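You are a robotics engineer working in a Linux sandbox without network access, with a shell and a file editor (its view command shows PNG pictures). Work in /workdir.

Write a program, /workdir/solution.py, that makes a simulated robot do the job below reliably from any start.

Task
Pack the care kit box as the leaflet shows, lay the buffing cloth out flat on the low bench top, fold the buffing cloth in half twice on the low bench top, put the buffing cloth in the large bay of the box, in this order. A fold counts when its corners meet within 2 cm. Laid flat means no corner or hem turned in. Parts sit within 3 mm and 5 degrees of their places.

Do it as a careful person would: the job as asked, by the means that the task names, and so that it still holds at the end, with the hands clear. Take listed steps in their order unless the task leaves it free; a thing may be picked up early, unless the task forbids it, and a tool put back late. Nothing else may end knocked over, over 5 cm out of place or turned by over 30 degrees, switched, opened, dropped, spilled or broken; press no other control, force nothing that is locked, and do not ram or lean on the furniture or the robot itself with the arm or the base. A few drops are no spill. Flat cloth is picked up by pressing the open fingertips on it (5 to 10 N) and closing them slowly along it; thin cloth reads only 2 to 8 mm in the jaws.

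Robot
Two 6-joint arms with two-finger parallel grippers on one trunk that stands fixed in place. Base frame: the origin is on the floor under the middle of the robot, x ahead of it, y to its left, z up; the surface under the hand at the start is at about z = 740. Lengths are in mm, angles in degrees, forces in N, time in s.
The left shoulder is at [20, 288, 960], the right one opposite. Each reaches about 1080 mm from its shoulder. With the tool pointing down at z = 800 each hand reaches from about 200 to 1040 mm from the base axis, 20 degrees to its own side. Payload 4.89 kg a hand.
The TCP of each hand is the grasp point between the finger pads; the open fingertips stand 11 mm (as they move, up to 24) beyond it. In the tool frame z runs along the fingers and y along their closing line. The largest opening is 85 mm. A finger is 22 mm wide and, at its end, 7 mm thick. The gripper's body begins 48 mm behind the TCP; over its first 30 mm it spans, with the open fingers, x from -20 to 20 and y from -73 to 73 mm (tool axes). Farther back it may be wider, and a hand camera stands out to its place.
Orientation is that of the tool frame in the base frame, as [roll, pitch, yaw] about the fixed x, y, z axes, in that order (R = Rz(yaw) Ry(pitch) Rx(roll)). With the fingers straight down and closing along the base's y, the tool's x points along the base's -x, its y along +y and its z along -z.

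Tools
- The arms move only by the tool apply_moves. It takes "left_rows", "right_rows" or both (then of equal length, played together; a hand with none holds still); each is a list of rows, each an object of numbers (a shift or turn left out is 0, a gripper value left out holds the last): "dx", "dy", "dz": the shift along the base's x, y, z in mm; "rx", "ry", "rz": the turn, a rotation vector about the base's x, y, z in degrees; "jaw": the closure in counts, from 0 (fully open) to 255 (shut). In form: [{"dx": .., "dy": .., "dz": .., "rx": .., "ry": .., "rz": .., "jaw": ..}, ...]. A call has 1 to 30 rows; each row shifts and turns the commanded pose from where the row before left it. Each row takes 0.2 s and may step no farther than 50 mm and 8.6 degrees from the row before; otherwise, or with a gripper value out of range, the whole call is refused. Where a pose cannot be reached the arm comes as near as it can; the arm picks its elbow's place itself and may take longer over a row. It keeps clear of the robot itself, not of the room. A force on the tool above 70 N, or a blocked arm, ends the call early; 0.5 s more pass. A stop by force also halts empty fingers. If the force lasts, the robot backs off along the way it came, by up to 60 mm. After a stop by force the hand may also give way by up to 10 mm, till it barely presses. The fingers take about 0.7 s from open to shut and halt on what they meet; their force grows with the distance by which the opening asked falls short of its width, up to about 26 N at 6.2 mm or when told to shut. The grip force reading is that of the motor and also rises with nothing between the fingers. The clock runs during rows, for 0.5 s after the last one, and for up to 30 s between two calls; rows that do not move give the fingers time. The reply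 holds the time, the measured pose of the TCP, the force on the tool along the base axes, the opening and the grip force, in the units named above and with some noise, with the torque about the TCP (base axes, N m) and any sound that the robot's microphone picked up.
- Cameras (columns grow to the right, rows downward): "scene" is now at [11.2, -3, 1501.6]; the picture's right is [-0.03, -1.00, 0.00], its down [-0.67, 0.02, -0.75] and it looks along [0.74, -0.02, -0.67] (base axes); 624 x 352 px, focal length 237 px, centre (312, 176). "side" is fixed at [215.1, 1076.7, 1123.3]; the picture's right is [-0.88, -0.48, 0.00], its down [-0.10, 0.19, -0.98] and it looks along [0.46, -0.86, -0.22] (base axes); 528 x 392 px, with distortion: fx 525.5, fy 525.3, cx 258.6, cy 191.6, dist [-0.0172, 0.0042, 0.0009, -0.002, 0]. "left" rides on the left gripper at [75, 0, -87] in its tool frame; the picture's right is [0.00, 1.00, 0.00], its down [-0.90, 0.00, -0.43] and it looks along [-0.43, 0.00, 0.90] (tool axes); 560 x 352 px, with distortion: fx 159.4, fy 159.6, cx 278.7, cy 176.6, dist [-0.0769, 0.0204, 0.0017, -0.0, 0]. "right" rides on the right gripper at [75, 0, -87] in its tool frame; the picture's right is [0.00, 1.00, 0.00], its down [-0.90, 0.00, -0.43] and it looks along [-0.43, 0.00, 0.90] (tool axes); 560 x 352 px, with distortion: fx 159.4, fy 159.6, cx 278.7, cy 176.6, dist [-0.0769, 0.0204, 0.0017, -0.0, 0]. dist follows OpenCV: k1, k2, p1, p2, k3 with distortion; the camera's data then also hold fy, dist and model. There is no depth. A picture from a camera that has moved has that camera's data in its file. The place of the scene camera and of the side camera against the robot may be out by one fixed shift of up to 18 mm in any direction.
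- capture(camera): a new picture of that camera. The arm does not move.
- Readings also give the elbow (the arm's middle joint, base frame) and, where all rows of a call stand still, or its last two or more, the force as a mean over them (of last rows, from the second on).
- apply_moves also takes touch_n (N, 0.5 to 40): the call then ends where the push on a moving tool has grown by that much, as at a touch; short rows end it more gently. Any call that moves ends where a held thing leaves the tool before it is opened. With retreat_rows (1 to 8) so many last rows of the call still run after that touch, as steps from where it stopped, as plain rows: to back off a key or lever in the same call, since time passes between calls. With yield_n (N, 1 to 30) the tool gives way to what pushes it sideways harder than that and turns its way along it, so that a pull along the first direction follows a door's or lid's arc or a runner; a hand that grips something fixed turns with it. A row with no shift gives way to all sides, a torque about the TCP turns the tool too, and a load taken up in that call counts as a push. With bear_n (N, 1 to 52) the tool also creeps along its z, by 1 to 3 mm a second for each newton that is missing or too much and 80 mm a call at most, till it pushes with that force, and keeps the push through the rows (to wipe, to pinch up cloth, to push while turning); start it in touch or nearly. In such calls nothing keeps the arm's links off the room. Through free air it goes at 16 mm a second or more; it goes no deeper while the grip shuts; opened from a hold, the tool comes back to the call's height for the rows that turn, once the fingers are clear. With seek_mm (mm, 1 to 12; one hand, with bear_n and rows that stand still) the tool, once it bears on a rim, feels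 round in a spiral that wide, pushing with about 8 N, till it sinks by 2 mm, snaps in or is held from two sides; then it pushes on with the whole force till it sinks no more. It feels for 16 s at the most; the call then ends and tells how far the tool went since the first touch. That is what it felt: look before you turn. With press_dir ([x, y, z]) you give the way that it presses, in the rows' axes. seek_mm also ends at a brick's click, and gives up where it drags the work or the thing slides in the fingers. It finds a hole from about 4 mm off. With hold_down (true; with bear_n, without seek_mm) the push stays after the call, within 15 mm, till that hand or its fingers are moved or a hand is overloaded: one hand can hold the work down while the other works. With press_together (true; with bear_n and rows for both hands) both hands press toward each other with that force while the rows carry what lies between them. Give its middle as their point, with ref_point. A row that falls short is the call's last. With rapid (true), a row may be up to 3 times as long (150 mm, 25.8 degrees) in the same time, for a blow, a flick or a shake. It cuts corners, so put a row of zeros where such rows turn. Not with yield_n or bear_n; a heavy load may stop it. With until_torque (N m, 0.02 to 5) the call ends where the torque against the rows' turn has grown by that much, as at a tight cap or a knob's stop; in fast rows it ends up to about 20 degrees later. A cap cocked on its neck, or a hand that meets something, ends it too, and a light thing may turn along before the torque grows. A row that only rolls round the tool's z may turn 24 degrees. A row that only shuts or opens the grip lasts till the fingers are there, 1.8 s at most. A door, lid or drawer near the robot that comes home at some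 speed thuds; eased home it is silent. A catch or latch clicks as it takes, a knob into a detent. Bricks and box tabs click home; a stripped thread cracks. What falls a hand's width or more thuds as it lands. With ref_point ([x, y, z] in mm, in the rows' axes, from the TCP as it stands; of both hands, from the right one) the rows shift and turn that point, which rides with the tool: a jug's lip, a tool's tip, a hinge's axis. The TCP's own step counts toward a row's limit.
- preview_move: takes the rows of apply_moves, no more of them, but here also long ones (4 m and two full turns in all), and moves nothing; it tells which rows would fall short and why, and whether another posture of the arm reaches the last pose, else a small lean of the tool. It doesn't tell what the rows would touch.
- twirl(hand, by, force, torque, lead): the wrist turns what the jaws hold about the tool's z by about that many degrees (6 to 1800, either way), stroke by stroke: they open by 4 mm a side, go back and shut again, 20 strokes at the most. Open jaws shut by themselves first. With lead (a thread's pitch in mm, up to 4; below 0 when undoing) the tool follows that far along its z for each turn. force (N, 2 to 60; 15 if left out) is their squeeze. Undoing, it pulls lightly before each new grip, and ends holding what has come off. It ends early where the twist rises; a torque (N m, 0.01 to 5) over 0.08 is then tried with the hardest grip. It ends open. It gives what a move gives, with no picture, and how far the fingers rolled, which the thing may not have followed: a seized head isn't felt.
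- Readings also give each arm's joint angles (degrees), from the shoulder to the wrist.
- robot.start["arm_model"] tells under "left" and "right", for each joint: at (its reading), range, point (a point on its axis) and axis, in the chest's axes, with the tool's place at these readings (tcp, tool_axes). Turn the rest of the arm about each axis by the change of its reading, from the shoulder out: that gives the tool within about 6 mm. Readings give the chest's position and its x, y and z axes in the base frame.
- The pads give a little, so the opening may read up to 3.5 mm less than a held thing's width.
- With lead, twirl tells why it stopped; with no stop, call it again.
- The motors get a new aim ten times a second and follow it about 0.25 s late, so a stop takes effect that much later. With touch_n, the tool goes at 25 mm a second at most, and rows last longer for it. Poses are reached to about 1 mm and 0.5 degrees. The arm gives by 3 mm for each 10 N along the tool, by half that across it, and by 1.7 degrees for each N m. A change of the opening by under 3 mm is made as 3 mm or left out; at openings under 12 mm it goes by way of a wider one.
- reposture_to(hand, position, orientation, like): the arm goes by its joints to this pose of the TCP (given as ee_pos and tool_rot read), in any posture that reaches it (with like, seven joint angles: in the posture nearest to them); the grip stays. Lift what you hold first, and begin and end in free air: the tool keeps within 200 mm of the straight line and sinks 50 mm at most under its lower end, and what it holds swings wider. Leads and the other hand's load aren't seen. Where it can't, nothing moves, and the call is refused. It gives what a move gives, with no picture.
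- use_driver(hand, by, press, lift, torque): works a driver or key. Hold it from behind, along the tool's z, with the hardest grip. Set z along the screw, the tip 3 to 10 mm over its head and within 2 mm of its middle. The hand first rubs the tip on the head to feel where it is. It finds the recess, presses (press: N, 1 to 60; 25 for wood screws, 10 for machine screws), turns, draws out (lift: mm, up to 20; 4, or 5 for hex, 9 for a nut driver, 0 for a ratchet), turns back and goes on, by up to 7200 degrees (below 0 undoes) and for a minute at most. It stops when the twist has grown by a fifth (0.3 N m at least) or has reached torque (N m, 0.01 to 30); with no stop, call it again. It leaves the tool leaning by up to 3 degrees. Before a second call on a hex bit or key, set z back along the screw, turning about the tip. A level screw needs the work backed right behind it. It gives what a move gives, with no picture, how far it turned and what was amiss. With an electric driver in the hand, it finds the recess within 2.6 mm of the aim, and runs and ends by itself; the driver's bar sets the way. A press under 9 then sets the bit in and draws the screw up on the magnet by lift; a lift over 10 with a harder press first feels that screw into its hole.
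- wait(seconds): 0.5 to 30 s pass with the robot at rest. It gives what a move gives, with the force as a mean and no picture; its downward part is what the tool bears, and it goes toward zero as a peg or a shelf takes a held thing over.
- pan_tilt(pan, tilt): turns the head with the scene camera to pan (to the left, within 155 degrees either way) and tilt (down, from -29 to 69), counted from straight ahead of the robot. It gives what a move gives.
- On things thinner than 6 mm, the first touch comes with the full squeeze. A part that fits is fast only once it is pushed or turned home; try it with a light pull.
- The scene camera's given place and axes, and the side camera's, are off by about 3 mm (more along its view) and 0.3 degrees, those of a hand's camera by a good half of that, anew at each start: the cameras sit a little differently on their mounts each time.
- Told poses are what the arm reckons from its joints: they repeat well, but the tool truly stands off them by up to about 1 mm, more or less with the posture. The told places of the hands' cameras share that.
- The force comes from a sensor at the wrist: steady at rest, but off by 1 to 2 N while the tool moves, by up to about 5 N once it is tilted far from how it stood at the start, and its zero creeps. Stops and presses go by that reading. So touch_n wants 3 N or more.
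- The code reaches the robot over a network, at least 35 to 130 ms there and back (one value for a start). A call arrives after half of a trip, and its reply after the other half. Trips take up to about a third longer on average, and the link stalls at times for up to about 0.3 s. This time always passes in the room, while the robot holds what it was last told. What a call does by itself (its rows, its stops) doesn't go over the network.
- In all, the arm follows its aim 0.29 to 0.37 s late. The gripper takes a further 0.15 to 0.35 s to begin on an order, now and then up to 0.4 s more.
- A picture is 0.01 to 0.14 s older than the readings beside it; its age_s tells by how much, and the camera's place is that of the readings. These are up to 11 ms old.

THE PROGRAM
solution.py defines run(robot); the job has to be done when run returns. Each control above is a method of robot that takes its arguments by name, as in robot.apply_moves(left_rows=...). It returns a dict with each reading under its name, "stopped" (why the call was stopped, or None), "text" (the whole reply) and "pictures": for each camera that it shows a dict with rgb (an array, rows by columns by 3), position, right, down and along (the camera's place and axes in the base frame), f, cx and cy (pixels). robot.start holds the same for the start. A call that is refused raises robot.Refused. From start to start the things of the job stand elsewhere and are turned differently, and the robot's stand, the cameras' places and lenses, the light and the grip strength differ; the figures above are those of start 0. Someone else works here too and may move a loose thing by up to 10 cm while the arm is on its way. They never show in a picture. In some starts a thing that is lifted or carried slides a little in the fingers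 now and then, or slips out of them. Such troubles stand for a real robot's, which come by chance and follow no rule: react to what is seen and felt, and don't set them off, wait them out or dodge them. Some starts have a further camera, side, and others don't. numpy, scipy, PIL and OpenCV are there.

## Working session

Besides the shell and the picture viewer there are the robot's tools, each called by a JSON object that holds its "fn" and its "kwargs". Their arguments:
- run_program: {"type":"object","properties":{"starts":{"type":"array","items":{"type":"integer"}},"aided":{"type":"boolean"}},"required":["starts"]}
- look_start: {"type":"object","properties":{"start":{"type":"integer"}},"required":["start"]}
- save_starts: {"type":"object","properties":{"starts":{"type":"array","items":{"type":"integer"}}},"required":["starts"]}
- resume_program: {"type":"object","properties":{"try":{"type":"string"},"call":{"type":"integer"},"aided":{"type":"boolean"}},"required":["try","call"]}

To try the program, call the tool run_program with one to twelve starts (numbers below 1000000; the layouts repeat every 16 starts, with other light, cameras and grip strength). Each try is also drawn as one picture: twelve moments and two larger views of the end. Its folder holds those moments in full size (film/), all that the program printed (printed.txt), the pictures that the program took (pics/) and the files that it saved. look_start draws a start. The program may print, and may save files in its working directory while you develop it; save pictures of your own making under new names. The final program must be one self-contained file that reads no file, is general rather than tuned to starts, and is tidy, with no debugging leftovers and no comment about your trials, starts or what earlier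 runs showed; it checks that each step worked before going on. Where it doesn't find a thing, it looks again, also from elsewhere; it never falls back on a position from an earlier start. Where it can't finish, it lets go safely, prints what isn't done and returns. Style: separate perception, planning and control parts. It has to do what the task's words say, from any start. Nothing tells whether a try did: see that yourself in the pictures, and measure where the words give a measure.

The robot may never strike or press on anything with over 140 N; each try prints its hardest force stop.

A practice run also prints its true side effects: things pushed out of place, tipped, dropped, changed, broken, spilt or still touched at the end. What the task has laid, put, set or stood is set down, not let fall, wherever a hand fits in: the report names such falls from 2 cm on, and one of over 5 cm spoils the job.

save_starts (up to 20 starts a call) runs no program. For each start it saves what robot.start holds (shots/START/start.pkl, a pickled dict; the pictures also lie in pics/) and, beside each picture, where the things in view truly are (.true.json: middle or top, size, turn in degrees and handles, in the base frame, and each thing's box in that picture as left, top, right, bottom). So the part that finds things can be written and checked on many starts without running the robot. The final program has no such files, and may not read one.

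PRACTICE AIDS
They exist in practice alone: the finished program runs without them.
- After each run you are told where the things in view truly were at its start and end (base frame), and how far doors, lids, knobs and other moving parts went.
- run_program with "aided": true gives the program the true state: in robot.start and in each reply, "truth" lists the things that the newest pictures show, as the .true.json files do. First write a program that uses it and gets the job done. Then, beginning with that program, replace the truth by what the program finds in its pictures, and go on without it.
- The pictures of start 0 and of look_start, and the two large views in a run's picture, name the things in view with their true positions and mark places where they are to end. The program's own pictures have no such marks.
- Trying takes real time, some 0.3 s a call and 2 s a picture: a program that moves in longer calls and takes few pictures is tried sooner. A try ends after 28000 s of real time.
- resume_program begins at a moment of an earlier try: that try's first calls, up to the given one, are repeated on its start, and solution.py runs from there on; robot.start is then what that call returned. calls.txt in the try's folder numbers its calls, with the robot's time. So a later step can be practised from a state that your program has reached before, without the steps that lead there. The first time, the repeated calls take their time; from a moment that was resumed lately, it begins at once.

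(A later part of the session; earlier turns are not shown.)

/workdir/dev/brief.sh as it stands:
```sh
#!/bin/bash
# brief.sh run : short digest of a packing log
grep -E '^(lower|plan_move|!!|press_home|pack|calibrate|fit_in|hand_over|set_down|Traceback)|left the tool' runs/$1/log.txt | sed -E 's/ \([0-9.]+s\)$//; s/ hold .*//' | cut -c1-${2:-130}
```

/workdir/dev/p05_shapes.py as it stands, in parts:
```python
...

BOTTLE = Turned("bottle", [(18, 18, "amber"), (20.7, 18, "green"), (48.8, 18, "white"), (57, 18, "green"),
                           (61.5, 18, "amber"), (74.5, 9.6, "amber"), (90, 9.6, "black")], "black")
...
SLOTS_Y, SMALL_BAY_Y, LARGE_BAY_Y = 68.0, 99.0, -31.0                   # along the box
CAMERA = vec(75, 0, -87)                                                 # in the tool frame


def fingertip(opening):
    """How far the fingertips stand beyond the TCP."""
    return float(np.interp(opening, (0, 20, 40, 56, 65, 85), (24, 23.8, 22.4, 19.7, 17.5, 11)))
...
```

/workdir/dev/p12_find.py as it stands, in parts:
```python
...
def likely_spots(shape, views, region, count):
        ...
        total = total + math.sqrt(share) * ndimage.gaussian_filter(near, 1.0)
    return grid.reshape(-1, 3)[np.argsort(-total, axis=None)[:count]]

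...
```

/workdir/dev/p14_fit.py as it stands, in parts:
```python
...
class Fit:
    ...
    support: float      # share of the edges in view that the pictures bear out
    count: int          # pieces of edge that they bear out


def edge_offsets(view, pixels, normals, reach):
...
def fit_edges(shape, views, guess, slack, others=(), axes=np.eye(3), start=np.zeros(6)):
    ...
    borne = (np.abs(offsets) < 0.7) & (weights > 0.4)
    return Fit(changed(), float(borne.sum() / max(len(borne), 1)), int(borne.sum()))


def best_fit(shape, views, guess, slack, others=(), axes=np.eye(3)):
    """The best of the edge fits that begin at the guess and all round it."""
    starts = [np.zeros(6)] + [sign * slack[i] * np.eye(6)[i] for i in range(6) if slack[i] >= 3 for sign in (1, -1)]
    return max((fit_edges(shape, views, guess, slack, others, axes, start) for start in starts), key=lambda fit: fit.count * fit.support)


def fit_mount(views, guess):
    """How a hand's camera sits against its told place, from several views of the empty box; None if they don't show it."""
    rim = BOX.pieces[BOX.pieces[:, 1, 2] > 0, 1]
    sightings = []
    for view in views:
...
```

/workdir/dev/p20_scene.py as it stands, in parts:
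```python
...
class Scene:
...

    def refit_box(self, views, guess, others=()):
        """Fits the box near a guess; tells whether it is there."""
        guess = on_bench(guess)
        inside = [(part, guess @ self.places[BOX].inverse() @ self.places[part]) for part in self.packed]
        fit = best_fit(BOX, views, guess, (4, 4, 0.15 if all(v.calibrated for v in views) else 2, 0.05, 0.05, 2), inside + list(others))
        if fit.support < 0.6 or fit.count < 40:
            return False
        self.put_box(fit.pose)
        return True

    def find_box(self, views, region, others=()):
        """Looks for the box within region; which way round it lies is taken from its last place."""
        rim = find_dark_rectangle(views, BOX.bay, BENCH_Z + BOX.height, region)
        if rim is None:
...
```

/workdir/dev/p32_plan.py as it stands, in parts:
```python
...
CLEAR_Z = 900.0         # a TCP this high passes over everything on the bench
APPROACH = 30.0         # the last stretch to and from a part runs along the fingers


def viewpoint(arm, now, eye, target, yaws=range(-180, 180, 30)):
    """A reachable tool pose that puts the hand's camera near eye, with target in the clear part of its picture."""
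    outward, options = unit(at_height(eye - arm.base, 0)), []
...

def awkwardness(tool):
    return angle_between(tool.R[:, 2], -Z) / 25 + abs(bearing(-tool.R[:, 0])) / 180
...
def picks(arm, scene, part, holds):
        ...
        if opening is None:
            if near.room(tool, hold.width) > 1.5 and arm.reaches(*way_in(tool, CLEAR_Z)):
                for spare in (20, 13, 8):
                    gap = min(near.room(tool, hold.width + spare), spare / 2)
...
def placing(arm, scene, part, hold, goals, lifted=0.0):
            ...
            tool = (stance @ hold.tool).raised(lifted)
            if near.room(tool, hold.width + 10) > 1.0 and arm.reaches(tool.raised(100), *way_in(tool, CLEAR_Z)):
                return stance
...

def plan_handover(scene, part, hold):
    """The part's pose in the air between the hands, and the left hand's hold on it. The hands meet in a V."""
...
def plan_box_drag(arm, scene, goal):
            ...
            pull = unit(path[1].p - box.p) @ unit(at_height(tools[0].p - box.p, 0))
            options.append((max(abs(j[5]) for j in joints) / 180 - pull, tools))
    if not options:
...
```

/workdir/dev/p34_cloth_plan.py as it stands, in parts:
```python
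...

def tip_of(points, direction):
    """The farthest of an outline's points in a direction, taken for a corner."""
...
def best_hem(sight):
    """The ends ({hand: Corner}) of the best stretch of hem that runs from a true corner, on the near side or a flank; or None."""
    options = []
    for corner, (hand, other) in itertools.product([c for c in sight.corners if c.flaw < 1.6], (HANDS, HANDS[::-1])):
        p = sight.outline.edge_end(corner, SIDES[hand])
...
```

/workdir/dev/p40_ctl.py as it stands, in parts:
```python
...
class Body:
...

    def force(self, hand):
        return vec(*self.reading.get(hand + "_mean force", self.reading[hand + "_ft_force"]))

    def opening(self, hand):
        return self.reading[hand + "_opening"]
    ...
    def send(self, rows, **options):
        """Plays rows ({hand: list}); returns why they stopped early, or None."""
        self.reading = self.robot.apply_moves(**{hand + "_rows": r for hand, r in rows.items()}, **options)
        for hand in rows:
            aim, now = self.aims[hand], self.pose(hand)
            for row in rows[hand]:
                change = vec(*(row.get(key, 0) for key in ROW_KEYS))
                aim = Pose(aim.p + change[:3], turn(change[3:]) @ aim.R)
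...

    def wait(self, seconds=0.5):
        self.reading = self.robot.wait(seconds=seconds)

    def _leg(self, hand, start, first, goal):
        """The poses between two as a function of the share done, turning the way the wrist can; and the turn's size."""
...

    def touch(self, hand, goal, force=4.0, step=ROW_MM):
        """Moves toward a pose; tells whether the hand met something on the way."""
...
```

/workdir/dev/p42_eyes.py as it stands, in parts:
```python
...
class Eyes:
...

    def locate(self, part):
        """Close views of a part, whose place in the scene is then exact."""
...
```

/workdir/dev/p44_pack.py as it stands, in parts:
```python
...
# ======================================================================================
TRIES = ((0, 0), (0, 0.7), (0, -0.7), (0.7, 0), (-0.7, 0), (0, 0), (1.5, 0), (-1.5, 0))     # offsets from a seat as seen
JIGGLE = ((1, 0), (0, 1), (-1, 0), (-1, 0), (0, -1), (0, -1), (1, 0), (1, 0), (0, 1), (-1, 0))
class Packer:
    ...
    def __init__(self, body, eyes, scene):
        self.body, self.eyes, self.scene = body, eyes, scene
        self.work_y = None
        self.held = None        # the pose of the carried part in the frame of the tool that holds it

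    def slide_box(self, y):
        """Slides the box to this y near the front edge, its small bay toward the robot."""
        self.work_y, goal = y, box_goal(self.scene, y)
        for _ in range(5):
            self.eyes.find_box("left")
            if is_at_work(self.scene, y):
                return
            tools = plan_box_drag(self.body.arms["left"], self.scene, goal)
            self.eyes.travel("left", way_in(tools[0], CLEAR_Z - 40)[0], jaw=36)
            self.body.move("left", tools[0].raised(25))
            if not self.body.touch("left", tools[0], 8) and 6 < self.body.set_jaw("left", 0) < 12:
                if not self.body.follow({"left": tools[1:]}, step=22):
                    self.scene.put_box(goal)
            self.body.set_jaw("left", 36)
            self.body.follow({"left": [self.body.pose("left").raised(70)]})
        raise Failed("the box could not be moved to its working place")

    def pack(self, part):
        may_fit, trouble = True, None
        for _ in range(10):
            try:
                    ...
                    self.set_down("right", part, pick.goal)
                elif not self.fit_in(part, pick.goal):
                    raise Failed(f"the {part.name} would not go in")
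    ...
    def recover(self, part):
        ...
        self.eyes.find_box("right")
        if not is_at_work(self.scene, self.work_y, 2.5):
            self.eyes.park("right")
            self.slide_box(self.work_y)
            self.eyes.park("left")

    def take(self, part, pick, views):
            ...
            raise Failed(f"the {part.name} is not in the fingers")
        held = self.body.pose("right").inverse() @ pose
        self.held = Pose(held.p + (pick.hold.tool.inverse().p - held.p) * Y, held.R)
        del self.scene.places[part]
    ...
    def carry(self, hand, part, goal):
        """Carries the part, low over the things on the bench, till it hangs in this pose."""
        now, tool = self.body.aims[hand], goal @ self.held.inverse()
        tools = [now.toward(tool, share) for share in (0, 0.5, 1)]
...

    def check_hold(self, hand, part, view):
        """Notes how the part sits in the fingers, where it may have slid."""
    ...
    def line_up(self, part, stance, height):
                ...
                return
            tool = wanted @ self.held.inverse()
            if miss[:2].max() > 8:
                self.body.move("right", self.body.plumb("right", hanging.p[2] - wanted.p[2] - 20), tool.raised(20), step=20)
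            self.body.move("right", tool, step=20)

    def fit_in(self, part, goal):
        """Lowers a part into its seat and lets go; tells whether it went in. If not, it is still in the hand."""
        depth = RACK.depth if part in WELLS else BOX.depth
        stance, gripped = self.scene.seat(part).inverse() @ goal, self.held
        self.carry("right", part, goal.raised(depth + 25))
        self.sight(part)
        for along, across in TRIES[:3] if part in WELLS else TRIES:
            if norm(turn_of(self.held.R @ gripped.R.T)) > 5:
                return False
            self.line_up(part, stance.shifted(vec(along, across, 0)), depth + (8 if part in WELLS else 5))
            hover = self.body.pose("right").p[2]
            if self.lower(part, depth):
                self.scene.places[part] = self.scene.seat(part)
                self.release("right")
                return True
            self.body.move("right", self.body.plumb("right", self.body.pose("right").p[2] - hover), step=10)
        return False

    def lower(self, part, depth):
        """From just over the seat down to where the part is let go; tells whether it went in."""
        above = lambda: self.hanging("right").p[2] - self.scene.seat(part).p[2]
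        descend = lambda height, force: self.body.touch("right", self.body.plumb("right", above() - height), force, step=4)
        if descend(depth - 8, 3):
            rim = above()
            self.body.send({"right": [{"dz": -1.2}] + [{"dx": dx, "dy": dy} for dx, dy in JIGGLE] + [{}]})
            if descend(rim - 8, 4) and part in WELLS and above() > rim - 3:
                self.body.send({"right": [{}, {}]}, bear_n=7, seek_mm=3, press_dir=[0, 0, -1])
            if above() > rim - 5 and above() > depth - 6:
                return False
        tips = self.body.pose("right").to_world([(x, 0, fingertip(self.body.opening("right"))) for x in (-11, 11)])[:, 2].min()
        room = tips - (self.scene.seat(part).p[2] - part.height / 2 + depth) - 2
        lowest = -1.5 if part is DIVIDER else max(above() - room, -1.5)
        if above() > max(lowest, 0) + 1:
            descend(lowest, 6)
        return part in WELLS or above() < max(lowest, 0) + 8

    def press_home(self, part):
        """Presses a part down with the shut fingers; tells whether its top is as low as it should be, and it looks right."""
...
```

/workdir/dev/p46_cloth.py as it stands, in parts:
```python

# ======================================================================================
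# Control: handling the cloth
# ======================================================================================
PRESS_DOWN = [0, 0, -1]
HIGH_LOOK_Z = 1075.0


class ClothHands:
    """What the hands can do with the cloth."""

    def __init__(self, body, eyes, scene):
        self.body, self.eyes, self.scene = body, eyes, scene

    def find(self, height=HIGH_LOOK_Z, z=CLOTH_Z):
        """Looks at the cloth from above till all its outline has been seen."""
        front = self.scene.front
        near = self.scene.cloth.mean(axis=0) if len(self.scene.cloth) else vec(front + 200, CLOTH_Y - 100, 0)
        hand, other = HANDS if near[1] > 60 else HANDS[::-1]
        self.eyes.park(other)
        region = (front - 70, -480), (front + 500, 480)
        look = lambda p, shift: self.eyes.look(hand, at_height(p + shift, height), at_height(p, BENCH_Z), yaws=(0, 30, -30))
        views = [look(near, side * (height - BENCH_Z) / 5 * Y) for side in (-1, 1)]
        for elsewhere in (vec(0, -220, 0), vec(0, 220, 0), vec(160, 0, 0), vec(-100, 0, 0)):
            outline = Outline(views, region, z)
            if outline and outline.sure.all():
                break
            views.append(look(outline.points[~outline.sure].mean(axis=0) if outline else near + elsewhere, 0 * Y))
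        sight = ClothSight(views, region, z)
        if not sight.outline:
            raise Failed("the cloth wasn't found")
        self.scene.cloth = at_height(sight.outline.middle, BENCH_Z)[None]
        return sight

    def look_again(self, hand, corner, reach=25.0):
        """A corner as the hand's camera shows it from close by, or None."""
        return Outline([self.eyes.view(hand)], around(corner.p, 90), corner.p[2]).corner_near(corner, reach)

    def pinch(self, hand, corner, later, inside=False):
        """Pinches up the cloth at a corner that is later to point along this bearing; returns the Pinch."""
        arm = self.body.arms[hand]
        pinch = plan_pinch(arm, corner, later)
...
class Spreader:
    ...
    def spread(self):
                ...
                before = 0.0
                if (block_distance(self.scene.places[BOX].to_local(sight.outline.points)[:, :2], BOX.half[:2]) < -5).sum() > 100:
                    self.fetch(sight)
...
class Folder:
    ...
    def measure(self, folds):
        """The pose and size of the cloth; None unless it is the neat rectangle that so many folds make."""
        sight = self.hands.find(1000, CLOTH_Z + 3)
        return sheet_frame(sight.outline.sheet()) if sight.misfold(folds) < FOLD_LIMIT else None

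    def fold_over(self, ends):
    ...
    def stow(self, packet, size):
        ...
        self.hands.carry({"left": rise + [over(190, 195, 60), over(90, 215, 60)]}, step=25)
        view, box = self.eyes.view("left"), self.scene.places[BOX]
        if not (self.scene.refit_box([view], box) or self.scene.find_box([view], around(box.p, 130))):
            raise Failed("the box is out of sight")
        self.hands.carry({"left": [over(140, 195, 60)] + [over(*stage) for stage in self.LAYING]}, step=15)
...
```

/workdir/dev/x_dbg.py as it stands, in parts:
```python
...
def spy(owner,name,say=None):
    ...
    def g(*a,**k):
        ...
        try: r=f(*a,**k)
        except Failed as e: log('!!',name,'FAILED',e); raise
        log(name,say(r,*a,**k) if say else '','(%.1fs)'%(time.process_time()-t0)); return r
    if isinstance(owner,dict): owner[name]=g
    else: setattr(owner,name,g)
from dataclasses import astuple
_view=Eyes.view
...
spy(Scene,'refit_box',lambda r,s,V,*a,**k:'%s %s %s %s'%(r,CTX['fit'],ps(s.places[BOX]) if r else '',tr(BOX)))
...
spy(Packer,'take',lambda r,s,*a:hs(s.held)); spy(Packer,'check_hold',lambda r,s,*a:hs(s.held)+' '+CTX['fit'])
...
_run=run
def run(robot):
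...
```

```bash
cd /workdir
cat > dev/t_box.py <<'E'
exec(open('/workdir/dev/lib.py').read())
import re,time
E=[];S=[];T=0
for run in sys.argv[1:]:
    Vs=loadviews(run); L=open(f'/workdir/runs/{run}/log.txt').read().split('\n'); n=None; k=0
    for i,l in enumerate(L):
        m=re.match(r'   view (\d+)',l)
        if m: n=int(m.group(1)); hold=L[i+1].startswith('check_hold')
        if l.startswith('refit_box') and n and Vs[n].calibrated and not hold:
            v=Vs[n]; n=None; t=v.e['truth']['care kit box']; P=level_pose((*t['centre'][:2],756),t['yaw'])
            for d in ((0,0),(9,0),(-9,0),(0,9),(5,-8)):
                sc=scene_of(v); t0=time.process_time(); ok=sc.refit_box([v],P.shifted(vec(*d,0))); T+=time.process_time()-t0; e=(sc.places[BOX].p-P.p)[:2]
                E.append(e); S.append(ok)
                if not ok or np.abs(e).max()>1.8: print(run,v.e['n'],len(sc.packed),d,ok,e.round(1))
E=np.array(E)[np.array(S)]; print(len(S),'ok',np.mean(S),'rms',np.sqrt((np.minimum(np.abs(E),2)**2).mean(0)),'%.2fs'%(T/len(S)))
E
OMP_NUM_THREADS=1 python3 dev/t_box.py 031_start{5,0,13} > /tmp/o1.txt; wc -l /tmp/o1.txt; grep "(0, 0)" /tmp/o1.txt; tail -1 /tmp/o1.txt
cat > /tmp/ed.py <<'E'
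from sub import *
sub('p05_shapes.py','''BOTTLE = Turned(''','''class Assembly:
    """Solids (shape, pose within the whole) that move as one."""

    def __init__(self, members):
        self.members = members

    def distance(self, points):
        return np.min([shape.distance(pose.to_local(points)) for shape, pose in self.members], axis=0)

    def edges(self, eye):
        return np.concatenate([pose.to_world(shape.edges(pose.to_local(eye))) for shape, pose in self.members])


BOTTLE = Turned(''')
between('p20_scene.py','    def refit_box','    def find_box','''    def refit_box(self, views, guess, others=()):
        """Fits the box, with what is packed in it, near a guess; tells whether it is there."""
        guess = on_bench(guess)
        inside = [(part, self.places[BOX].inverse() @ self.places[part]) for part in self.packed]
        whole = Assembly([(BOX, level_pose((0, 0, 0), 0))] + [(part, pose) for part, pose in inside if part not in WELLS])
        others = [(part, guess @ pose) for part, pose in inside if part in WELLS] + list(others)
        fit = best_fit(whole, views, guess, (7, 7, 0.15 if all(v.calibrated for v in views) else 2, 0.05, 0.05, 2), others, guess.R)
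        if fit.support < 0.6 or fit.count < 40:
            return False
        self.put_box(fit.pose)
        return True

''')
E
cd dev; python3 - < /tmp/ed.py; cd ..; OMP_NUM_THREADS=1 python3 dev/t_box.py 031_start{5,0,13} | tail -30
```

```text
112 /tmp/o1.txt
185 ok 0.9837837837837838 rms [1.22230369 1.12185518] 0.16s
031_start5 79 0 (5, -8) True [-0.1 -9.8]
031_start5 123 0 (5, -8) True [ 8.8 -0.5]
031_start5 152 1 (5, -8) True [-0.1 -9.1]
031_start5 177 2 (5, -8) True [-0.2 -9.7]
031_start5 198 3 (5, -8) True [ 0.1 -9.6]
031_start5 235 3 (5, -8) True [ 0.1 -9.7]
031_start5 290 3 (5, -8) True [ 0.3 -9.7]
031_start5 318 3 (5, -8) True [ 0.4 -9.7]
031_start5 342 3 (5, -8) True [ 0.5 -9.7]
031_start5 366 3 (5, -8) True [ 0.3 -9.7]
031_start5 390 3 (5, -8) True [ 0.3 -9.8]
031_start5 414 3 (5, -8) True [ 0.7 -9.6]
031_start5 438 3 (5, -8) True [ 0.5 -9.7]
031_start5 462 3 (5, -8) True [ 0.2 -9.6]
031_start0 15 0 (5, -8) True [-1.8 -8.5]
031_start0 69 0 (5, -8) True [-0.2 -9.5]
031_start0 96 1 (5, -8) True [-0.4 -8.9]
031_start0 101 1 (5, -8) False [-0.4  0.1]
031_start0 167 2 (5, -8) True [-0.3 -9.5]
031_start0 192 3 (5, -8) True [-0.1 -9.4]
031_start0 251 4 (5, -8) True [ 0.  -9.6]
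031_start0 280 5 (5, -8) True [-0.  -9.5]
031_start13 88 0 (5, -8) True [8.5 0.2]
031_start13 107 1 (5, -8) True [-0.6 -9.1]
031_start13 139 1 (5, -8) True [-0.5 -8.9]
031_start13 169 2 (5, -8) True [-0.7 -9.2]
031_start13 199 3 (5, -8) True [-0.4 -8.9]
031_start13 258 4 (5, -8) True [-0.4 -9.3]
031_start13 284 5 (5, -8) True [-0.2 -8.8]
185 ok 0.9945945945945946 rms [0.45810073 0.90140918] 0.25s
```

```bash
cd /workdir; cat > /tmp/ed.py <<'E'
from sub import *
sub('p14_fit.py','''    count: int          # pieces of edge that they bear out
''','''    count: int          # pieces of edge that they bear out
    change: np.ndarray  # from the guess
''')
sub('p14_fit.py',"int(borne.sum()))","int(borne.sum()), change)")
between('p14_fit.py','def best_fit','def fit_mount','''def best_fit(shape, views, guess, slack, others=(), axes=np.eye(3)):
    """Like fit_edges, but also begun to either side of the best fit so far, along or about each axis with much slack."""
    best = fit_edges(shape, views, guess, slack, others, axes)
    for jump in np.diag(slack)[vec(*slack) >= 3]:
        fits = [fit_edges(shape, views, guess, slack, others, axes, best.change + sign * jump) for sign in (1, -1)]
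        best = max(best, *fits, key=lambda fit: fit.count * fit.support)
    return best


''')
E
cd dev; python3 - < /tmp/ed.py; cd ..; (OMP_NUM_THREADS=1 python3 dev/t_box.py 031_start{5,0,13} | tail -8 & OMP_NUM_THREADS=1 python3 dev/t_box.py 031_start{2,3,4,9} | tail -8; wait)
cat > /tmp/t5.py <<'E'
exec(open('/workdir/dev/lib.py').read())
for run,ns in (('031_start13',[46,48,50,52,54]),('031_start5',[292,294]),('031_start2',[461,463]),('031_start3',[38,40,42,44,46])):
    Vs=loadviews(run); V=[Vs[n] for n in ns]; part,nm={'031_start2':(APPLICATOR,'wax applicator'),'031_start3':(DIVIDER,'box divider')}.get(run,(TIN,'beeswax tin')); t=V[-1].e['truth'][nm]; P=tpose(t); sc=scene_of(V[-1]); O=sc.solids(without=part)
    G=search(part,V,around(P.p,130),O)
    for g in G+[P]:
        f=best_fit(part,V,settled(part,g),(3,3,3,.5,.5,6),O); print(run,(g.p-P.p).round(0),round(tilt_of(g)),'score %.2f'%colour_scores(part,V,g.p[None],g.R[None],1500)[0],'->',(f.pose.p-P.p).round(1),'sup %.2f/%d col %.2f'%(f.support,f.count,colour_match(part,V,f.pose,O)))
E
python3 /tmp/t5.py
```

```text
185 ok 1.0 rms [0.38869898 0.49344057] 0.26s
031_start3 211 5 (5, -8) True [-0.1  2. ]
031_start3 235 5 (0, 0) True [-0.8  2.5]
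031_start3 235 5 (9, 0) True [-0.8  2.5]
031_start3 235 5 (-9, 0) True [-0.7  2.4]
031_start3 235 5 (0, 9) True [-0.8  2.5]
031_start3 235 5 (5, -8) True [-0.8  2.5]
031_start9 161 2 (-9, 0) False [1.  0.8]
250 ok 0.996 rms [0.75738659 1.00328229] 0.22s
031_start13 [-0.  3. -1.] 3 score 0.69 -> [ 0.2  0.6 -2.3] sup 0.67/92 col 1.73
031_start13 [ 1.  3. -2.] 6 score 0.65 -> [-0.3  0.5 -1.6] sup 0.71/104 col 1.76
031_start13 [0. 0. 0.] 0 score 0.65 -> [ 0.2  0.9 -2.3] sup 0.69/101 col 1.76
031_start5 [7. 0. 3.] 13 score -0.01 -> [ 0.6 -0.4 -0.2] sup 0.74/126 col 0.11
031_start5 [0. 0. 0.] 0 score 0.04 -> [ 0.2 -0.4 -0.4] sup 0.75/128 col 0.10
031_start2 [-1.  0. -2.] 1 score 0.74 -> [-0.6  0.1  3.6] sup 0.78/56 col 1.95
031_start2 [-2. -3. -8.] 2 score 0.67 -> [-0.5 -0.7  1.3] sup 0.67/48 col 2.09
031_start2 [ 1. -3. -4.] 7 score 0.62 -> [-0.3  0.3  3.5] sup 0.74/53 col 1.93
031_start2 [0. 0. 0.] 0 score 0.72 -> [-0.5  0.3  4.1] sup 0.76/53 col 1.93
031_start3 [-2. -0. -1.] 5 score 1.39 -> [-0.3  0.5 -0.1] sup 0.89/197 col 1.75
031_start3 [0. 0. 0.] 0 score 1.29 -> [-0.3  0.5 -0.1] sup 0.89/196 col 1.75
```

```bash
cd /workdir; cat > /tmp/t6.py <<'E'
exec(open('/workdir/dev/lib.py').read())
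import re
INV={v:k for k,v in NAMES.items()}
for run in sys.argv[1:]:
    Vs=loadviews(run); l=next(l for l in open(f'/workdir/runs/{run}/log.txt') if l.startswith('refit_part rack')); ns=eval(l.split(' ',2)[2].split(']')[0]+']'); V=[Vs[n] for n in ns]; T=V[-1].e['truth']; s=run
    for part in PARTS:
        c=vec(*T[INV[part]]['centre']); S=likely_spots(part,V,((595,-800),(1110,-230)),20000); d=np.linalg.norm((S-c)[:,:2],axis=1); r=np.flatnonzero(d<7)[0]; s+='  %s %d'%(part.name[:3],r)
        if r>100 and part is TIN: s+=' top '+str(S[[0,30,60,100,150,200],:2].round().astype(int).tolist())+' true %s t%d'%(c,T[INV[part]]['tilt'])
    print(s)
E
python3 /tmp/t6.py 031_start{0,1,2,3,4,5,9,13} 030_start13 028_start13
```

```text
031_start0  div 0  rac 366  bot 5  tin 38  app 116  cor 1
031_start1  div 6  rac 306  bot 15  tin 57  app 342  cor 54
031_start2  div 10  rac 306  bot 5  tin 74  app 9  cor 0
031_start3  div 0  rac 326  bot 0  tin 19  app 242  cor 45
031_start4  div 229  rac 102  bot 13  tin 27  app 8  cor 0
031_start5  div 26  rac 1  bot 2  tin 20  app 15  cor 3
031_start9  div 152  rac 5  bot 15  tin 12  app 2  cor 0
031_start13  div 22  rac 0  bot 4  tin 326 top [[1072, -408], [848, -492], [952, -408], [858, -508], [942, -502], [848, -522]] true [ 822. -598.  769.] t0  app 57  cor 1
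030_start13  div 18  rac 7  bot 1  tin 403 top [[842, -498], [838, -488], [1102, -412], [948, -428], [1102, -398], [942, -502]] true [ 822. -598.  769.] t0  app 44  cor 2
028_start13  div 2  rac 1  bot 11  tin 234 top [[842, -498], [642, -468], [648, -452], [642, -478], [798, -602], [1082, -418]] true [ 822. -598.  769.] t0  app 85  cor 6
```

```bash
cd /workdir; cat > /tmp/ed.py <<'E'
from sub import *
sub('p12_find.py','''    return grid.reshape(-1, 3)[np.argsort(-total, axis=None)[:count]]''','''    peaks = total >= ndimage.rank_filter(total, -10, size=7)
    return grid[peaks][np.argsort(-total[peaks])[:count]]''')
E
cd dev; python3 - < /tmp/ed.py; cd ..; sed -i 's/r=np.flatnonzero(d<7)\[0\]; s+=.  %s %d.%(part.name\[:3\],r)/r=d[:250].argmin(); s+="  %s %.0fmm %d"%(part.name[:3],d[r],(d<max(10,d[r]+.1)).argmax()); r=0/' /tmp/t6.py; python3 /tmp/t6.py 031_start{0,1,2,3,4,5,9,13} 030_start13 028_start13
```

```text
031_start0  div 2mm 0  rac 29mm 97  bot 2mm 4  tin 11mm 12  app 2mm 22  cor 2mm 0
031_start1  div 1mm 6  rac 4mm 81  bot 5mm 0  tin 12mm 24  app 9mm 60  cor 13mm 17
031_start2  div 3mm 6  rac 16mm 28  bot 6mm 1  tin 12mm 22  app 2mm 9  cor 2mm 0
031_start3  div 1mm 0  rac 22mm 25  bot 3mm 0  tin 11mm 6  app 9mm 68  cor 12mm 21
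031_start4  div 9mm 51  rac 8mm 32  bot 7mm 8  tin 10mm 8  app 4mm 2  cor 2mm 0
031_start5  div 2mm 21  rac 4mm 1  bot 5mm 0  tin 10mm 9  app 4mm 5  cor 3mm 1
031_start9  div 3mm 57  rac 1mm 5  bot 7mm 7  tin 7mm 4  app 4mm 0  cor 2mm 0
031_start13  div 2mm 15  rac 2mm 0  bot 3mm 1  tin 16mm 72  app 5mm 36  cor 2mm 0
030_start13  div 2mm 16  rac 2mm 5  bot 3mm 0  tin 16mm 101  app 5mm 30  cor 2mm 0
028_start13  div 2mm 0  rac 6mm 0  bot 8mm 2  tin 11mm 57  app 5mm 41  cor 4mm 0
```

```bash
cd /workdir; cat > /tmp/ed.py <<'E'
from sub import *
between('p20_scene.py','    def refit_part','    def find_part','''    def refit_part(self, part, views, guesses):
        """Fits a part near the best of some guesses, either way round, level or tilted; tells whether it is there."""
        others = self.solids(without=part)
        ways = [np.eye(3)] + {TIN: [turn(180 * X)], RACK: [turn(180 * Z)]}.get(part, [])

        def rated(fitter, guess, level):
            tip = 0.5 if level else 6
            fit = fitter(part, views, settled(part, guess) if level else guess, (3, 3, 3, tip, tip, 6), others)
            match = colour_match(part, views, fit.pose, others)
            return 0.5 * match + 2 * fit.support + 0.1 * level, match, level, fit

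        rough = [rated(fit_edges, Pose(guess.p, guess.R @ R), level) for guess in guesses for R in ways for level in (False, True)]
        fine = [rated(best_fit, fit.pose, level) for _, _, level, fit in sorted(rough, key=lambda entry: -entry[0])[:3]]
        rating, match, _, fit = max(fine, key=lambda entry: entry[0])
        self.last = match, fit.support, fit.count
        if rating < 1.45 or match < -0.1 or fit.support < 0.5 or fit.count < 35:
            return False
        self.places[part] = plain_pose(part, fit.pose)
        return True

''')
E
cd dev; python3 - < /tmp/ed.py; cd ..; (bash dev/bench.sh > /tmp/bench.out 2>&1 &) ; sleep 1
```

```text
(no output)
```

```bash
cd /workdir; cat > /tmp/ed.py <<'E'
from sub import *
# ---- planning
sub('p05_shapes.py','''CAMERA = vec(75, 0, -87)                                                 # in the tool frame
''','''CAMERA = vec(75, 0, -87)                                                 # in the tool frame
WRIST = vec(0, 0, -242)
HAND_CORNERS = np.array([(x, side * y, z) for side in (1, -1) for x, y, z in
                         ((11, 30, 24), (-11, 30, 24), (20, 73, -50), (-20, 73, -50), (98, 24, -79), (-45, 45, -130))], float)
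''')
sub('p32_plan.py','''def awkwardness(tool):''','''def can_work_at(arm, scene, tool):
    """Whether the arm gets down to a tool pose, with its wrist clear of the bench and the things on it."""
    if not arm.reaches(*way_in(tool, CLEAR_Z)):
        return False
    wrists = [*arm.forward(arm.solve(tool))[1][3:5], tool.to_world(WRIST)]
    return all(p[0] < scene.front - 75 or p[2] > CLEAR_Z + 30 or p[2] > scene.skyline(p, p, 75) + 65 for p in wrists)


def awkwardness(tool):''')
sub('p32_plan.py','''and arm.reaches(*way_in(tool, CLEAR_Z)):
                for spare''','''and can_work_at(arm, scene, tool):
                for spare''')
sub('p32_plan.py','''arm.reaches(tool.raised(100), *way_in(tool, CLEAR_Z)):''','''arm.reaches(tool.raised(100)) and can_work_at(arm, scene, tool):''')
sub('p32_plan.py','''def plan_handover(''','''def plan_carry(arm, scene, joints, start, goal, load):
    """Tool poses that take a load (points in the tool frame) low over the things on the bench, the joints turning evenly."""
    last, shares = arm.solve(goal), np.linspace(0, 1, 7)
    poses = [start.toward(goal, share) for share in shares]
    if last is not None:
        poses[1:-1] = [Pose(pose.p, arm.forward(joints + share * (last - joints))[0].R) for pose, share in zip(poses[1:-1], shares[1:-1])]
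    hang = max(-(np.concatenate([load, HAND_CORNERS]) @ pose.R[2]).min() for pose in poses)
    height, path = scene.skyline(start.p, goal.p) + 22 + hang, []
    for pose in poses:
        high, inward = pose.raised(max(height - pose.p[2], 0)), unit(at_height(arm.base - pose.p, 0))
        path.append(next(filter(arm.reaches, (high.shifted(way * inward) for way in range(0, 160, 15))), high))
    return path + [goal]


def plan_handover(''')
sub('p32_plan.py','''    options = []
    for point, yaw in grips:''','''    near, options = Surroundings(scene, box.p, None), []
    for point, yaw in grips:''')
sub('p32_plan.py','''            options.append((max(abs(j[5]) for j in joints) / 180 - pull, tools))''','''            cramped = near.room(tools[0], BOX_OPENING) < 4
            options.append((max(abs(j[5]) for j in joints) / 180 - pull + 5 * cramped, tools))''')
sub('p32_plan.py','''APPROACH = 30.0         # the last stretch to and from a part runs along the fingers
''','''APPROACH = 30.0         # the last stretch to and from a part runs along the fingers
BOX_OPENING = 36.0      # of the fingers that take the box by a wall
PACKING_Y = 90.0        # the box stands here to be packed,
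ASIDE_Y = 305.0         # and here while the cloth is worked
''')
sub('p34_cloth_plan.py','''def tip_of(''','''def is_in_box(scene, outline):
    return (block_distance(scene.places[BOX].to_local(outline.points)[:, :2], BOX.half[:2]) < -5).sum() > 100


def tip_of(''')
# ---- control
sub('p40_ctl.py','''        self.reading = self.robot.apply_moves(**{hand + "_rows": r for hand, r in rows.items()}, **options)
''','''        try:
            self.reading = self.robot.apply_moves(**{hand + "_rows": r for hand, r in rows.items()}, **options)
        except self.robot.Refused as refusal:
            raise Failed(f"a move was refused: {refusal}") from refusal
''')
sub('p40_ctl.py','''    def wait(self, seconds=0.5):
        self.reading = self.robot.wait(seconds=seconds)

''','')
sub('p40_ctl.py','''    def force(self, hand):
        return vec(*self.reading.get(hand + "_mean force", self.reading[hand + "_ft_force"]))

''','')
sub('p40_ctl.py','''    def touch(self''','''    def nudge(self, hand, goal):
        """Moves by the small difference to a pose, whatever gap there is between the commanded and the measured one."""
        aim, now = self.aims[hand], self.pose(hand)
        self.move(hand, Pose(aim.p + goal.p - now.p, goal.R @ now.R.T @ aim.R))

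    def touch(self''')
sub('p42_eyes.py','''    def locate(self''','''    def check_packed(self):
        """Looks into the box from two sides, and strikes off the parts that are no longer in their seats."""
        hand, other = HANDS if self.scene.places[BOX].p[1] > (PACKING_Y + ASIDE_Y) / 2 else HANDS[::-1]
        self.park(other)
        self.find_box(hand)
        rack = self.scene.seat(RACK).p
        views = [self.look(hand, at_height(rack + shift, LOOK_Z + 20), rack) for shift in (vec(60, -50, 0), vec(20, 60, 0))]
        for part in [part for part in self.scene.packed if self.scene.has_gone(part, views)]:
            self.scene.packed.remove(part)

    def locate(self''')
between('p44_pack.py','TRIES = (','JIGGLE','''TRIES = ((0, 0), (0, 0), (0, 0.7), (0, -0.7), (0, 0), (0.7, 0), (-0.7, 0))      # offsets from a seat as seen
''')
between('p44_pack.py','        self.work_y = None','    def pack(','''        self.held = None        # the pose of the carried part in the frame of the tool that holds it

    def slide_box(self, y):
        """Slides the box to this y near the front edge, its small bay toward the robot."""
        goal = box_goal(self.scene, y)
        self.eyes.park("right")
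        for _ in range(6):
            self.eyes.find_box("left")
            if is_at_work(self.scene, y):
                self.eyes.park("left")
                return
            tools = plan_box_drag(self.body.arms["left"], self.scene, goal)
            self.eyes.travel("left", way_in(tools[0], CLEAR_Z)[0], jaw=BOX_OPENING)
            self.body.move("left", tools[0].raised(25))
            if not self.body.touch("left", tools[0], 8) and 6 < self.body.set_jaw("left", 0) < 12:
                if not self.body.follow({"left": tools[1:]}, step=22):
                    self.scene.put_box(goal)
            self.body.set_jaw("left", BOX_OPENING)
            self.body.follow({"left": [self.body.pose("left").raised(70)]})
        raise Failed("the box could not be moved to its working place")

''')
sub('p44_pack.py','''        may_fit, trouble = True, None
        for _ in range(10):''','''        may_fit, trouble, offsets = True, None, itertools.cycle(TRIES)
        for _ in range(20):''')
sub('p44_pack.py','self.fit_in(part, pick.goal):','self.fit_in(part, pick.goal, offsets):')
sub('p44_pack.py','''        if not is_at_work(self.scene, self.work_y, 2.5):
            self.eyes.park("right")
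            self.slide_box(self.work_y)
            self.eyes.park("left")
''','''        if not is_at_work(self.scene, PACKING_Y, 2.5):
            self.slide_box(PACKING_Y)
''')
sub('p44_pack.py','''        held = self.body.pose("right").inverse() @ pose
''','''        held = self.body.pose("right").inverse() @ tool @ pick.hold.tool.inverse()
''')
between('p44_pack.py','        now, tool = self.body.aims[hand], goal @','    def check_hold','''        self.body.move(hand, self.body.plumb(hand, -15), step=15)
        start, load = self.body.aims[hand], self.held.to_world(part.skin)
        self.body.move(hand, *plan_carry(self.body.arms[hand], self.scene, self.body.joints(hand), start, goal @ self.held.inverse(), load), step=35)

''')
between('p44_pack.py','''            tool = wanted @ self.held.inverse()
            if miss''','    def press_home','''            tool = wanted @ self.held.inverse()
            if miss[:2].max() > 8:
                self.body.move("right", self.body.plumb("right", hanging.p[2] - wanted.p[2] - 20), tool.raised(20), step=20)
            if miss.max() > 3:
                self.body.move("right", tool, step=20)
            else:
                self.body.nudge("right", tool)

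    def fit_in(self, part, goal, offsets):
        """Lowers a part into its seat and lets go; tells whether it went in. If not, it is still in the hand."""
        depth = RACK.depth if part in WELLS else BOX.depth
        stance, gripped = self.scene.seat(part).inverse() @ goal, self.held
        self.carry("right", part, goal.raised(depth + 25))
        self.sight(part)
        for along, across in itertools.islice(offsets, 3):
            if norm(turn_of(self.held.R @ gripped.R.T)) > 5:
                return False
            self.line_up(part, stance.shifted(vec(along, across, 0)), depth + (8 if part in WELLS else 5))
            hover = self.body.pose("right").p[2]
            if self.enter_well(part) if part in WELLS else self.enter_box(part):
                self.scene.places[part] = self.scene.seat(part)
                self.release("right")
                return True
            swivelled = self.above(part) < depth - 8        # with one end on the rim and the other one deep in
            self.body.move("right", self.body.plumb("right", self.body.pose("right").p[2] - hover), step=10)
            if swivelled:
                return False
        return False

    def above(self, part):
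        return self.hanging("right").p[2] - self.scene.seat(part).p[2]

    def descend(self, part, height, force):
        """Lowers the part in the hand to this height over its seat; tells whether it met something."""
        return self.body.touch("right", self.body.plumb("right", self.above(part) - height), force, step=4)

    def jiggle(self, sinking):
        self.body.send({"right": [{"dx": dx, "dy": dy, "dz": -sinking / len(JIGGLE)} for dx, dy in JIGGLE] + [{}]})

    def bottom(self, part, depth):
        """Lowers a part that has entered its seat as far as the fingers can follow; returns how far it fell short."""
        tips = self.body.pose("right").to_world([(x, 0, fingertip(self.body.opening("right"))) for x in (-11, 11)])[:, 2].min()
        room = tips - (self.scene.seat(part).p[2] - part.height / 2 + depth) - 2
        lowest = -1.5 if part is DIVIDER else max(self.above(part) - room, -1.5)
        if self.above(part) > max(lowest, 0) + 1:
            self.descend(part, lowest, 6)
        return self.above(part) - max(lowest, 0)

    def enter_box(self, part):
        """A slab swivels in the fingers before a rim is felt, so it always goes in with a jiggle."""
        self.descend(part, BOX.depth - 1.2, 3)
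        self.jiggle(1.5)
        self.jiggle(2.0)
        return self.bottom(part, BOX.depth) < 5

    def enter_well(self, part):
        if self.descend(part, RACK.depth - 8, 3):
            rim = self.above(part)
            self.body.send({"right": [{"dz": -1.2}]})
            self.jiggle(0.0)
            if self.descend(part, rim - 8, 4) and self.above(part) > rim - 3:
                self.body.send({"right": [{}, {}]}, bear_n=7, seek_mm=3, press_dir=[0, 0, -1])
            if self.above(part) > max(rim - 5, RACK.depth - 6):
                return False
        self.bottom(part, RACK.depth)
        return True

''')
sub('p46_cloth.py','''if (block_distance(self.scene.places[BOX].to_local(sight.outline.points)[:, :2], BOX.half[:2]) < -5).sum() > 100:''','''if is_in_box(self.scene, sight.outline):''')
sub('p46_cloth.py','''        """The pose and size of the cloth; None unless it is the neat rectangle that so many folds make."""
        sight = self.hands.find(1000, CLOTH_Z + 3)
        return sheet_frame(sight.outline.sheet()) if sight.misfold(folds) < FOLD_LIMIT else None
''','''        """The pose and size of the cloth; None unless it lies on the bench as the neat rectangle that so many folds make."""
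        sight = self.hands.find(1000, CLOTH_Z + 3)
        neat = sight.misfold(folds) < FOLD_LIMIT and not is_in_box(self.scene, sight.outline)
        return sheet_frame(sight.outline.sheet()) if neat else None
''')
sub('p46_cloth.py','''        view, box = self.eyes.view("left"), self.scene.places[BOX]
''','''        view, box = self.eyes.view("left"), self.scene.places[BOX]
        view.clear &= ndimage.maximum_filter(greenness(view), 7) < 0.19
''')
open('/workdir/dev/p90_run.py','w').write('''

# ======================================================================================
# The job
# ======================================================================================
class Job:
    """The steps in their order, and how far they have got."""
    CLOTH_STEPS = ("laying the cloth out flat and folding it", "folding the cloth again", "putting the cloth in the box")
    PATIENCE = 2400.0       # seconds after which the cloth is not begun anew

    def __init__(self, robot):
        self.body, self.scene = Body(robot), Scene()
        self.eyes = Eyes(self.body, self.scene)
        self.packer = Packer(self.body, self.eyes, self.scene)
        self.hands = ClothHands(self.body, self.eyes, self.scene)
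        self.spreader, self.folder = Spreader(self.hands), Folder(self.hands)
        self.cloth_steps_done = 0

    def get_ready(self):
        """Brings the box within the right hand's reach, calibrates both hands' cameras on it and finds the parts."""
        self.eyes.park("right")
        self.calibrate("left")
        self.packer.slide_box(PACKING_Y)
        self.calibrate("right")
        self.eyes.survey(PARTS)

    def calibrate(self, hand):
        for _ in range(3):
            self.eyes.find_box(hand)
            if self.eyes.calibrate(hand):
                return
        raise Failed("the box can't be made out")

    def unpacked(self):
        return [part for part in PARTS if part not in self.scene.packed]

    def pack_box(self):
        """Packs what is not in the box, till a look finds all the parts in their seats."""
        for _ in range(3):
            if self.unpacked() and not is_at_work(self.scene, PACKING_Y):
                self.packer.slide_box(PACKING_Y)
            for part in self.unpacked():
                self.packer.pack(part)
            self.eyes.check_packed()
            if not self.unpacked():
                return
        raise Failed("parts don't stay in their seats")

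    def next_cloth_step(self):
        """Checks the last fold and does the step after it; begins anew if the cloth doesn't lie as it should."""
        folded = self.folder.measure(self.cloth_steps_done) if self.cloth_steps_done else None
        if folded is None:
            self.cloth_steps_done = 0
            self.folder.first_fold(self.spreader.spread())
        elif self.cloth_steps_done == 1:
            self.folder.second_fold(*folded)
        else:
            self.folder.stow(*folded)
            if not self.folder.is_stowed():
                raise Failed("the cloth does not lie neatly in the bay")
        self.cloth_steps_done += 1

    def work_cloth(self):
        self.packer.slide_box(ASIDE_Y)
        while self.cloth_steps_done < len(self.CLOTH_STEPS):
            try:
                self.next_cloth_step()
            except Failed:
                self.hands.drop()
                if self.body.reading["time_s"] > self.PATIENCE:
                    raise
                self.packer.slide_box(ASIDE_Y)

    def undone(self):
        return [f"packing the {part.name}" for part in self.unpacked()] + list(self.CLOTH_STEPS[self.cloth_steps_done:])

    def clear_hands(self):
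        for hand in HANDS:
            with contextlib.suppress(Failed):
                self.body.let_go(hand)
                self.eyes.park(hand)


def run(robot):
    job = Job(robot)
    try:
        job.get_ready()
        job.pack_box()
        job.work_cloth()
        job.pack_box()
    except Exception as trouble:        # whatever it is, the hands have to let go safely
        print(f"Stopped: {trouble}. Not done: {', '.join(job.undone()) or 'the last check'}.")
    else:
        print("The box is packed, and the folded cloth lies in its large bay.")
    job.clear_hands()
''')
E
cd dev; python3 - < /tmp/ed.py; cd ..; grep -n "\.wait\|body\.force\|\.force(" dev/p*.py; cat /tmp/bench.out
```

```text
(no output)
```

```bash
cd /workdir; cat > /tmp/ed.py <<'E'
from sub import *
sub('p44_pack.py','''            self.body.send({"right": [{"dz": -1.2}]})
            self.jiggle(0.0)
''','''            self.jiggle(1.5)
''')
sub('p44_pack.py','''            self.eyes.travel("left", way_in(tools[0], CLEAR_Z)[0], jaw=BOX_OPENING)
''','''            self.eyes.travel("left", way_in(tools[0], self.scene.skyline(tools[0].p, tools[0].p, 250) + 85)[0], jaw=BOX_OPENING)
''')
between('p90_run.py','    def work_cloth','    def undone','''    def work_cloth(self):
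        afresh = True
        while self.cloth_steps_done < len(self.CLOTH_STEPS):
            try:
                if afresh:
                    self.hands.drop()
                    self.packer.slide_box(ASIDE_Y)
                self.next_cloth_step()
                afresh = False
            except Failed:
                afresh = True
            if self.body.reading["time_s"] > self.PATIENCE and self.cloth_steps_done < 2:
                self.hands.drop()
                raise Failed("the cloth would not lie as it should")

''')
sub('p90_run.py',"# seconds after which the cloth is not begun anew","# seconds")
sub('x_dbg.py',"spy(Packer,'lower',lambda r,s,p,d:'%s %s off %s'%(p.name,r,rr(s.scene.seat(p).to_local(s.hanging('right').p),2)))","[spy(Packer,n,lambda r,s,p:'%s %s off %s'%(p.name,r,rr(s.scene.seat(p).to_local(s.hanging('right').p),2))) for n in ('enter_box','enter_well')]")
sub('x_dbg.py',"""        except Failed as e: log('!!',name,'FAILED',e); raise
""","""        except Failed as e: log('!!',name,'FAILED',e); raise
        except Exception:
            if owner is Job: log(traceback.format_exc())
            raise
""")
sub('x_dbg.py',"_run=run","[spy(Job,n,lambda r,s:'t=%.0f'%s.body.reading['time_s']) for n in ('get_ready','pack_box','work_cloth','next_cloth_step')]; spy(Eyes,'check_packed',lambda r,s:len(s.scene.packed))\n_run=run")
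sub('x_dbg.py',"CTX['fit'],ps(s.places[p])+' col %.2f'%colour_match(p,V,s.places[p],s.solids(p)) if r else","'col %.2f sup %.2f/%d'%s.last,ps(s.places[p]) if r else")
sub('brief.sh','lower|','enter_|check_packed|')
E
cd dev; python3 - < /tmp/ed.py; cd ..; cat /tmp/bench.out; cat dev/t_plan.py | head -30
```

```text
exec(open('/workdir/dev/lib.py').read())
import time
rr=lambda v,n=0:'['+' '.join('%.*f'%(n,x) for x in v)+']'
for s in map(int,sys.argv[1:]):
    T=truth(s); st=pickle.load(open(f'/workdir/shots/{s}/start.pkl','rb')); A={h:Kinematics(st,h) for h in HANDS}; sc=Scene(); sc.front=660 if s==15 else 610
    for k,t in T.items():
        if k in NAMES: sc.places[NAMES[k]]=plain_pose(NAMES[k],tpose(t))
    b=sc.places[BOARD]; sc.places[BOARD]=level_pose(b.p,90+wrap(bearing(b.R[:,0])-90,180))
    c=np.array(T['buffing cloth']['own_corners'],float); sc.cloth=np.array([at_height(a+(b-a)*u,740)+d*Y for a in c for b in c for u in np.linspace(0,1,12) for d in(-30,0,20)])
    goal=level_pose((sc.front+160,90,756),90)
    try: plan_box_drag(A['left'],sc,goal)
    except Failed as e: print('BOX',e)
    sc.places[BOX]=goal; out=[]
    for p in PARTS:
        for i in range(4):
            t0=time.time()
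            try: kind,k=plan_move(A['right'],sc,p,True)
            except Failed as e: out.append('%s FAIL'%p.name); break
            out.append('%s:%s l%.0f o%.0f%s%s'%(p.name[:4],kind,angle_between(k.tool.R[:,2],-Z),k.opening-k.hold.width,rr(k.goal.p[:2]) if kind=='set' else '',' %.0fs'%(time.time()-t0) if time.time()-t0>2 else ''))
            if kind=='fit': break
            if kind=='hand over':
                P,tk=plan_handover(sc,p,k.hold); ok=A['right'].reaches(P@k.hold.tool),A['left'].reaches(P@tk.tool,(P@tk.tool).backed(80))
                if tk.tool.R[2,2]>0: tk=Hold(Pose(np.zeros(3),turn(180*X))@tk.tool,tk.width,0)
                k.goal=placing(A['left'],sc,p,tk,standing_spots(sc,p)); out.append('%s %s'%(ok,k.goal and rr(k.goal.p)))
            sc.places[p]=plain_pose(p,k.goal)
        sc.places[p]=sc.seat(p); sc.packed.append(p)
    print(s,' | '.join(out))
```

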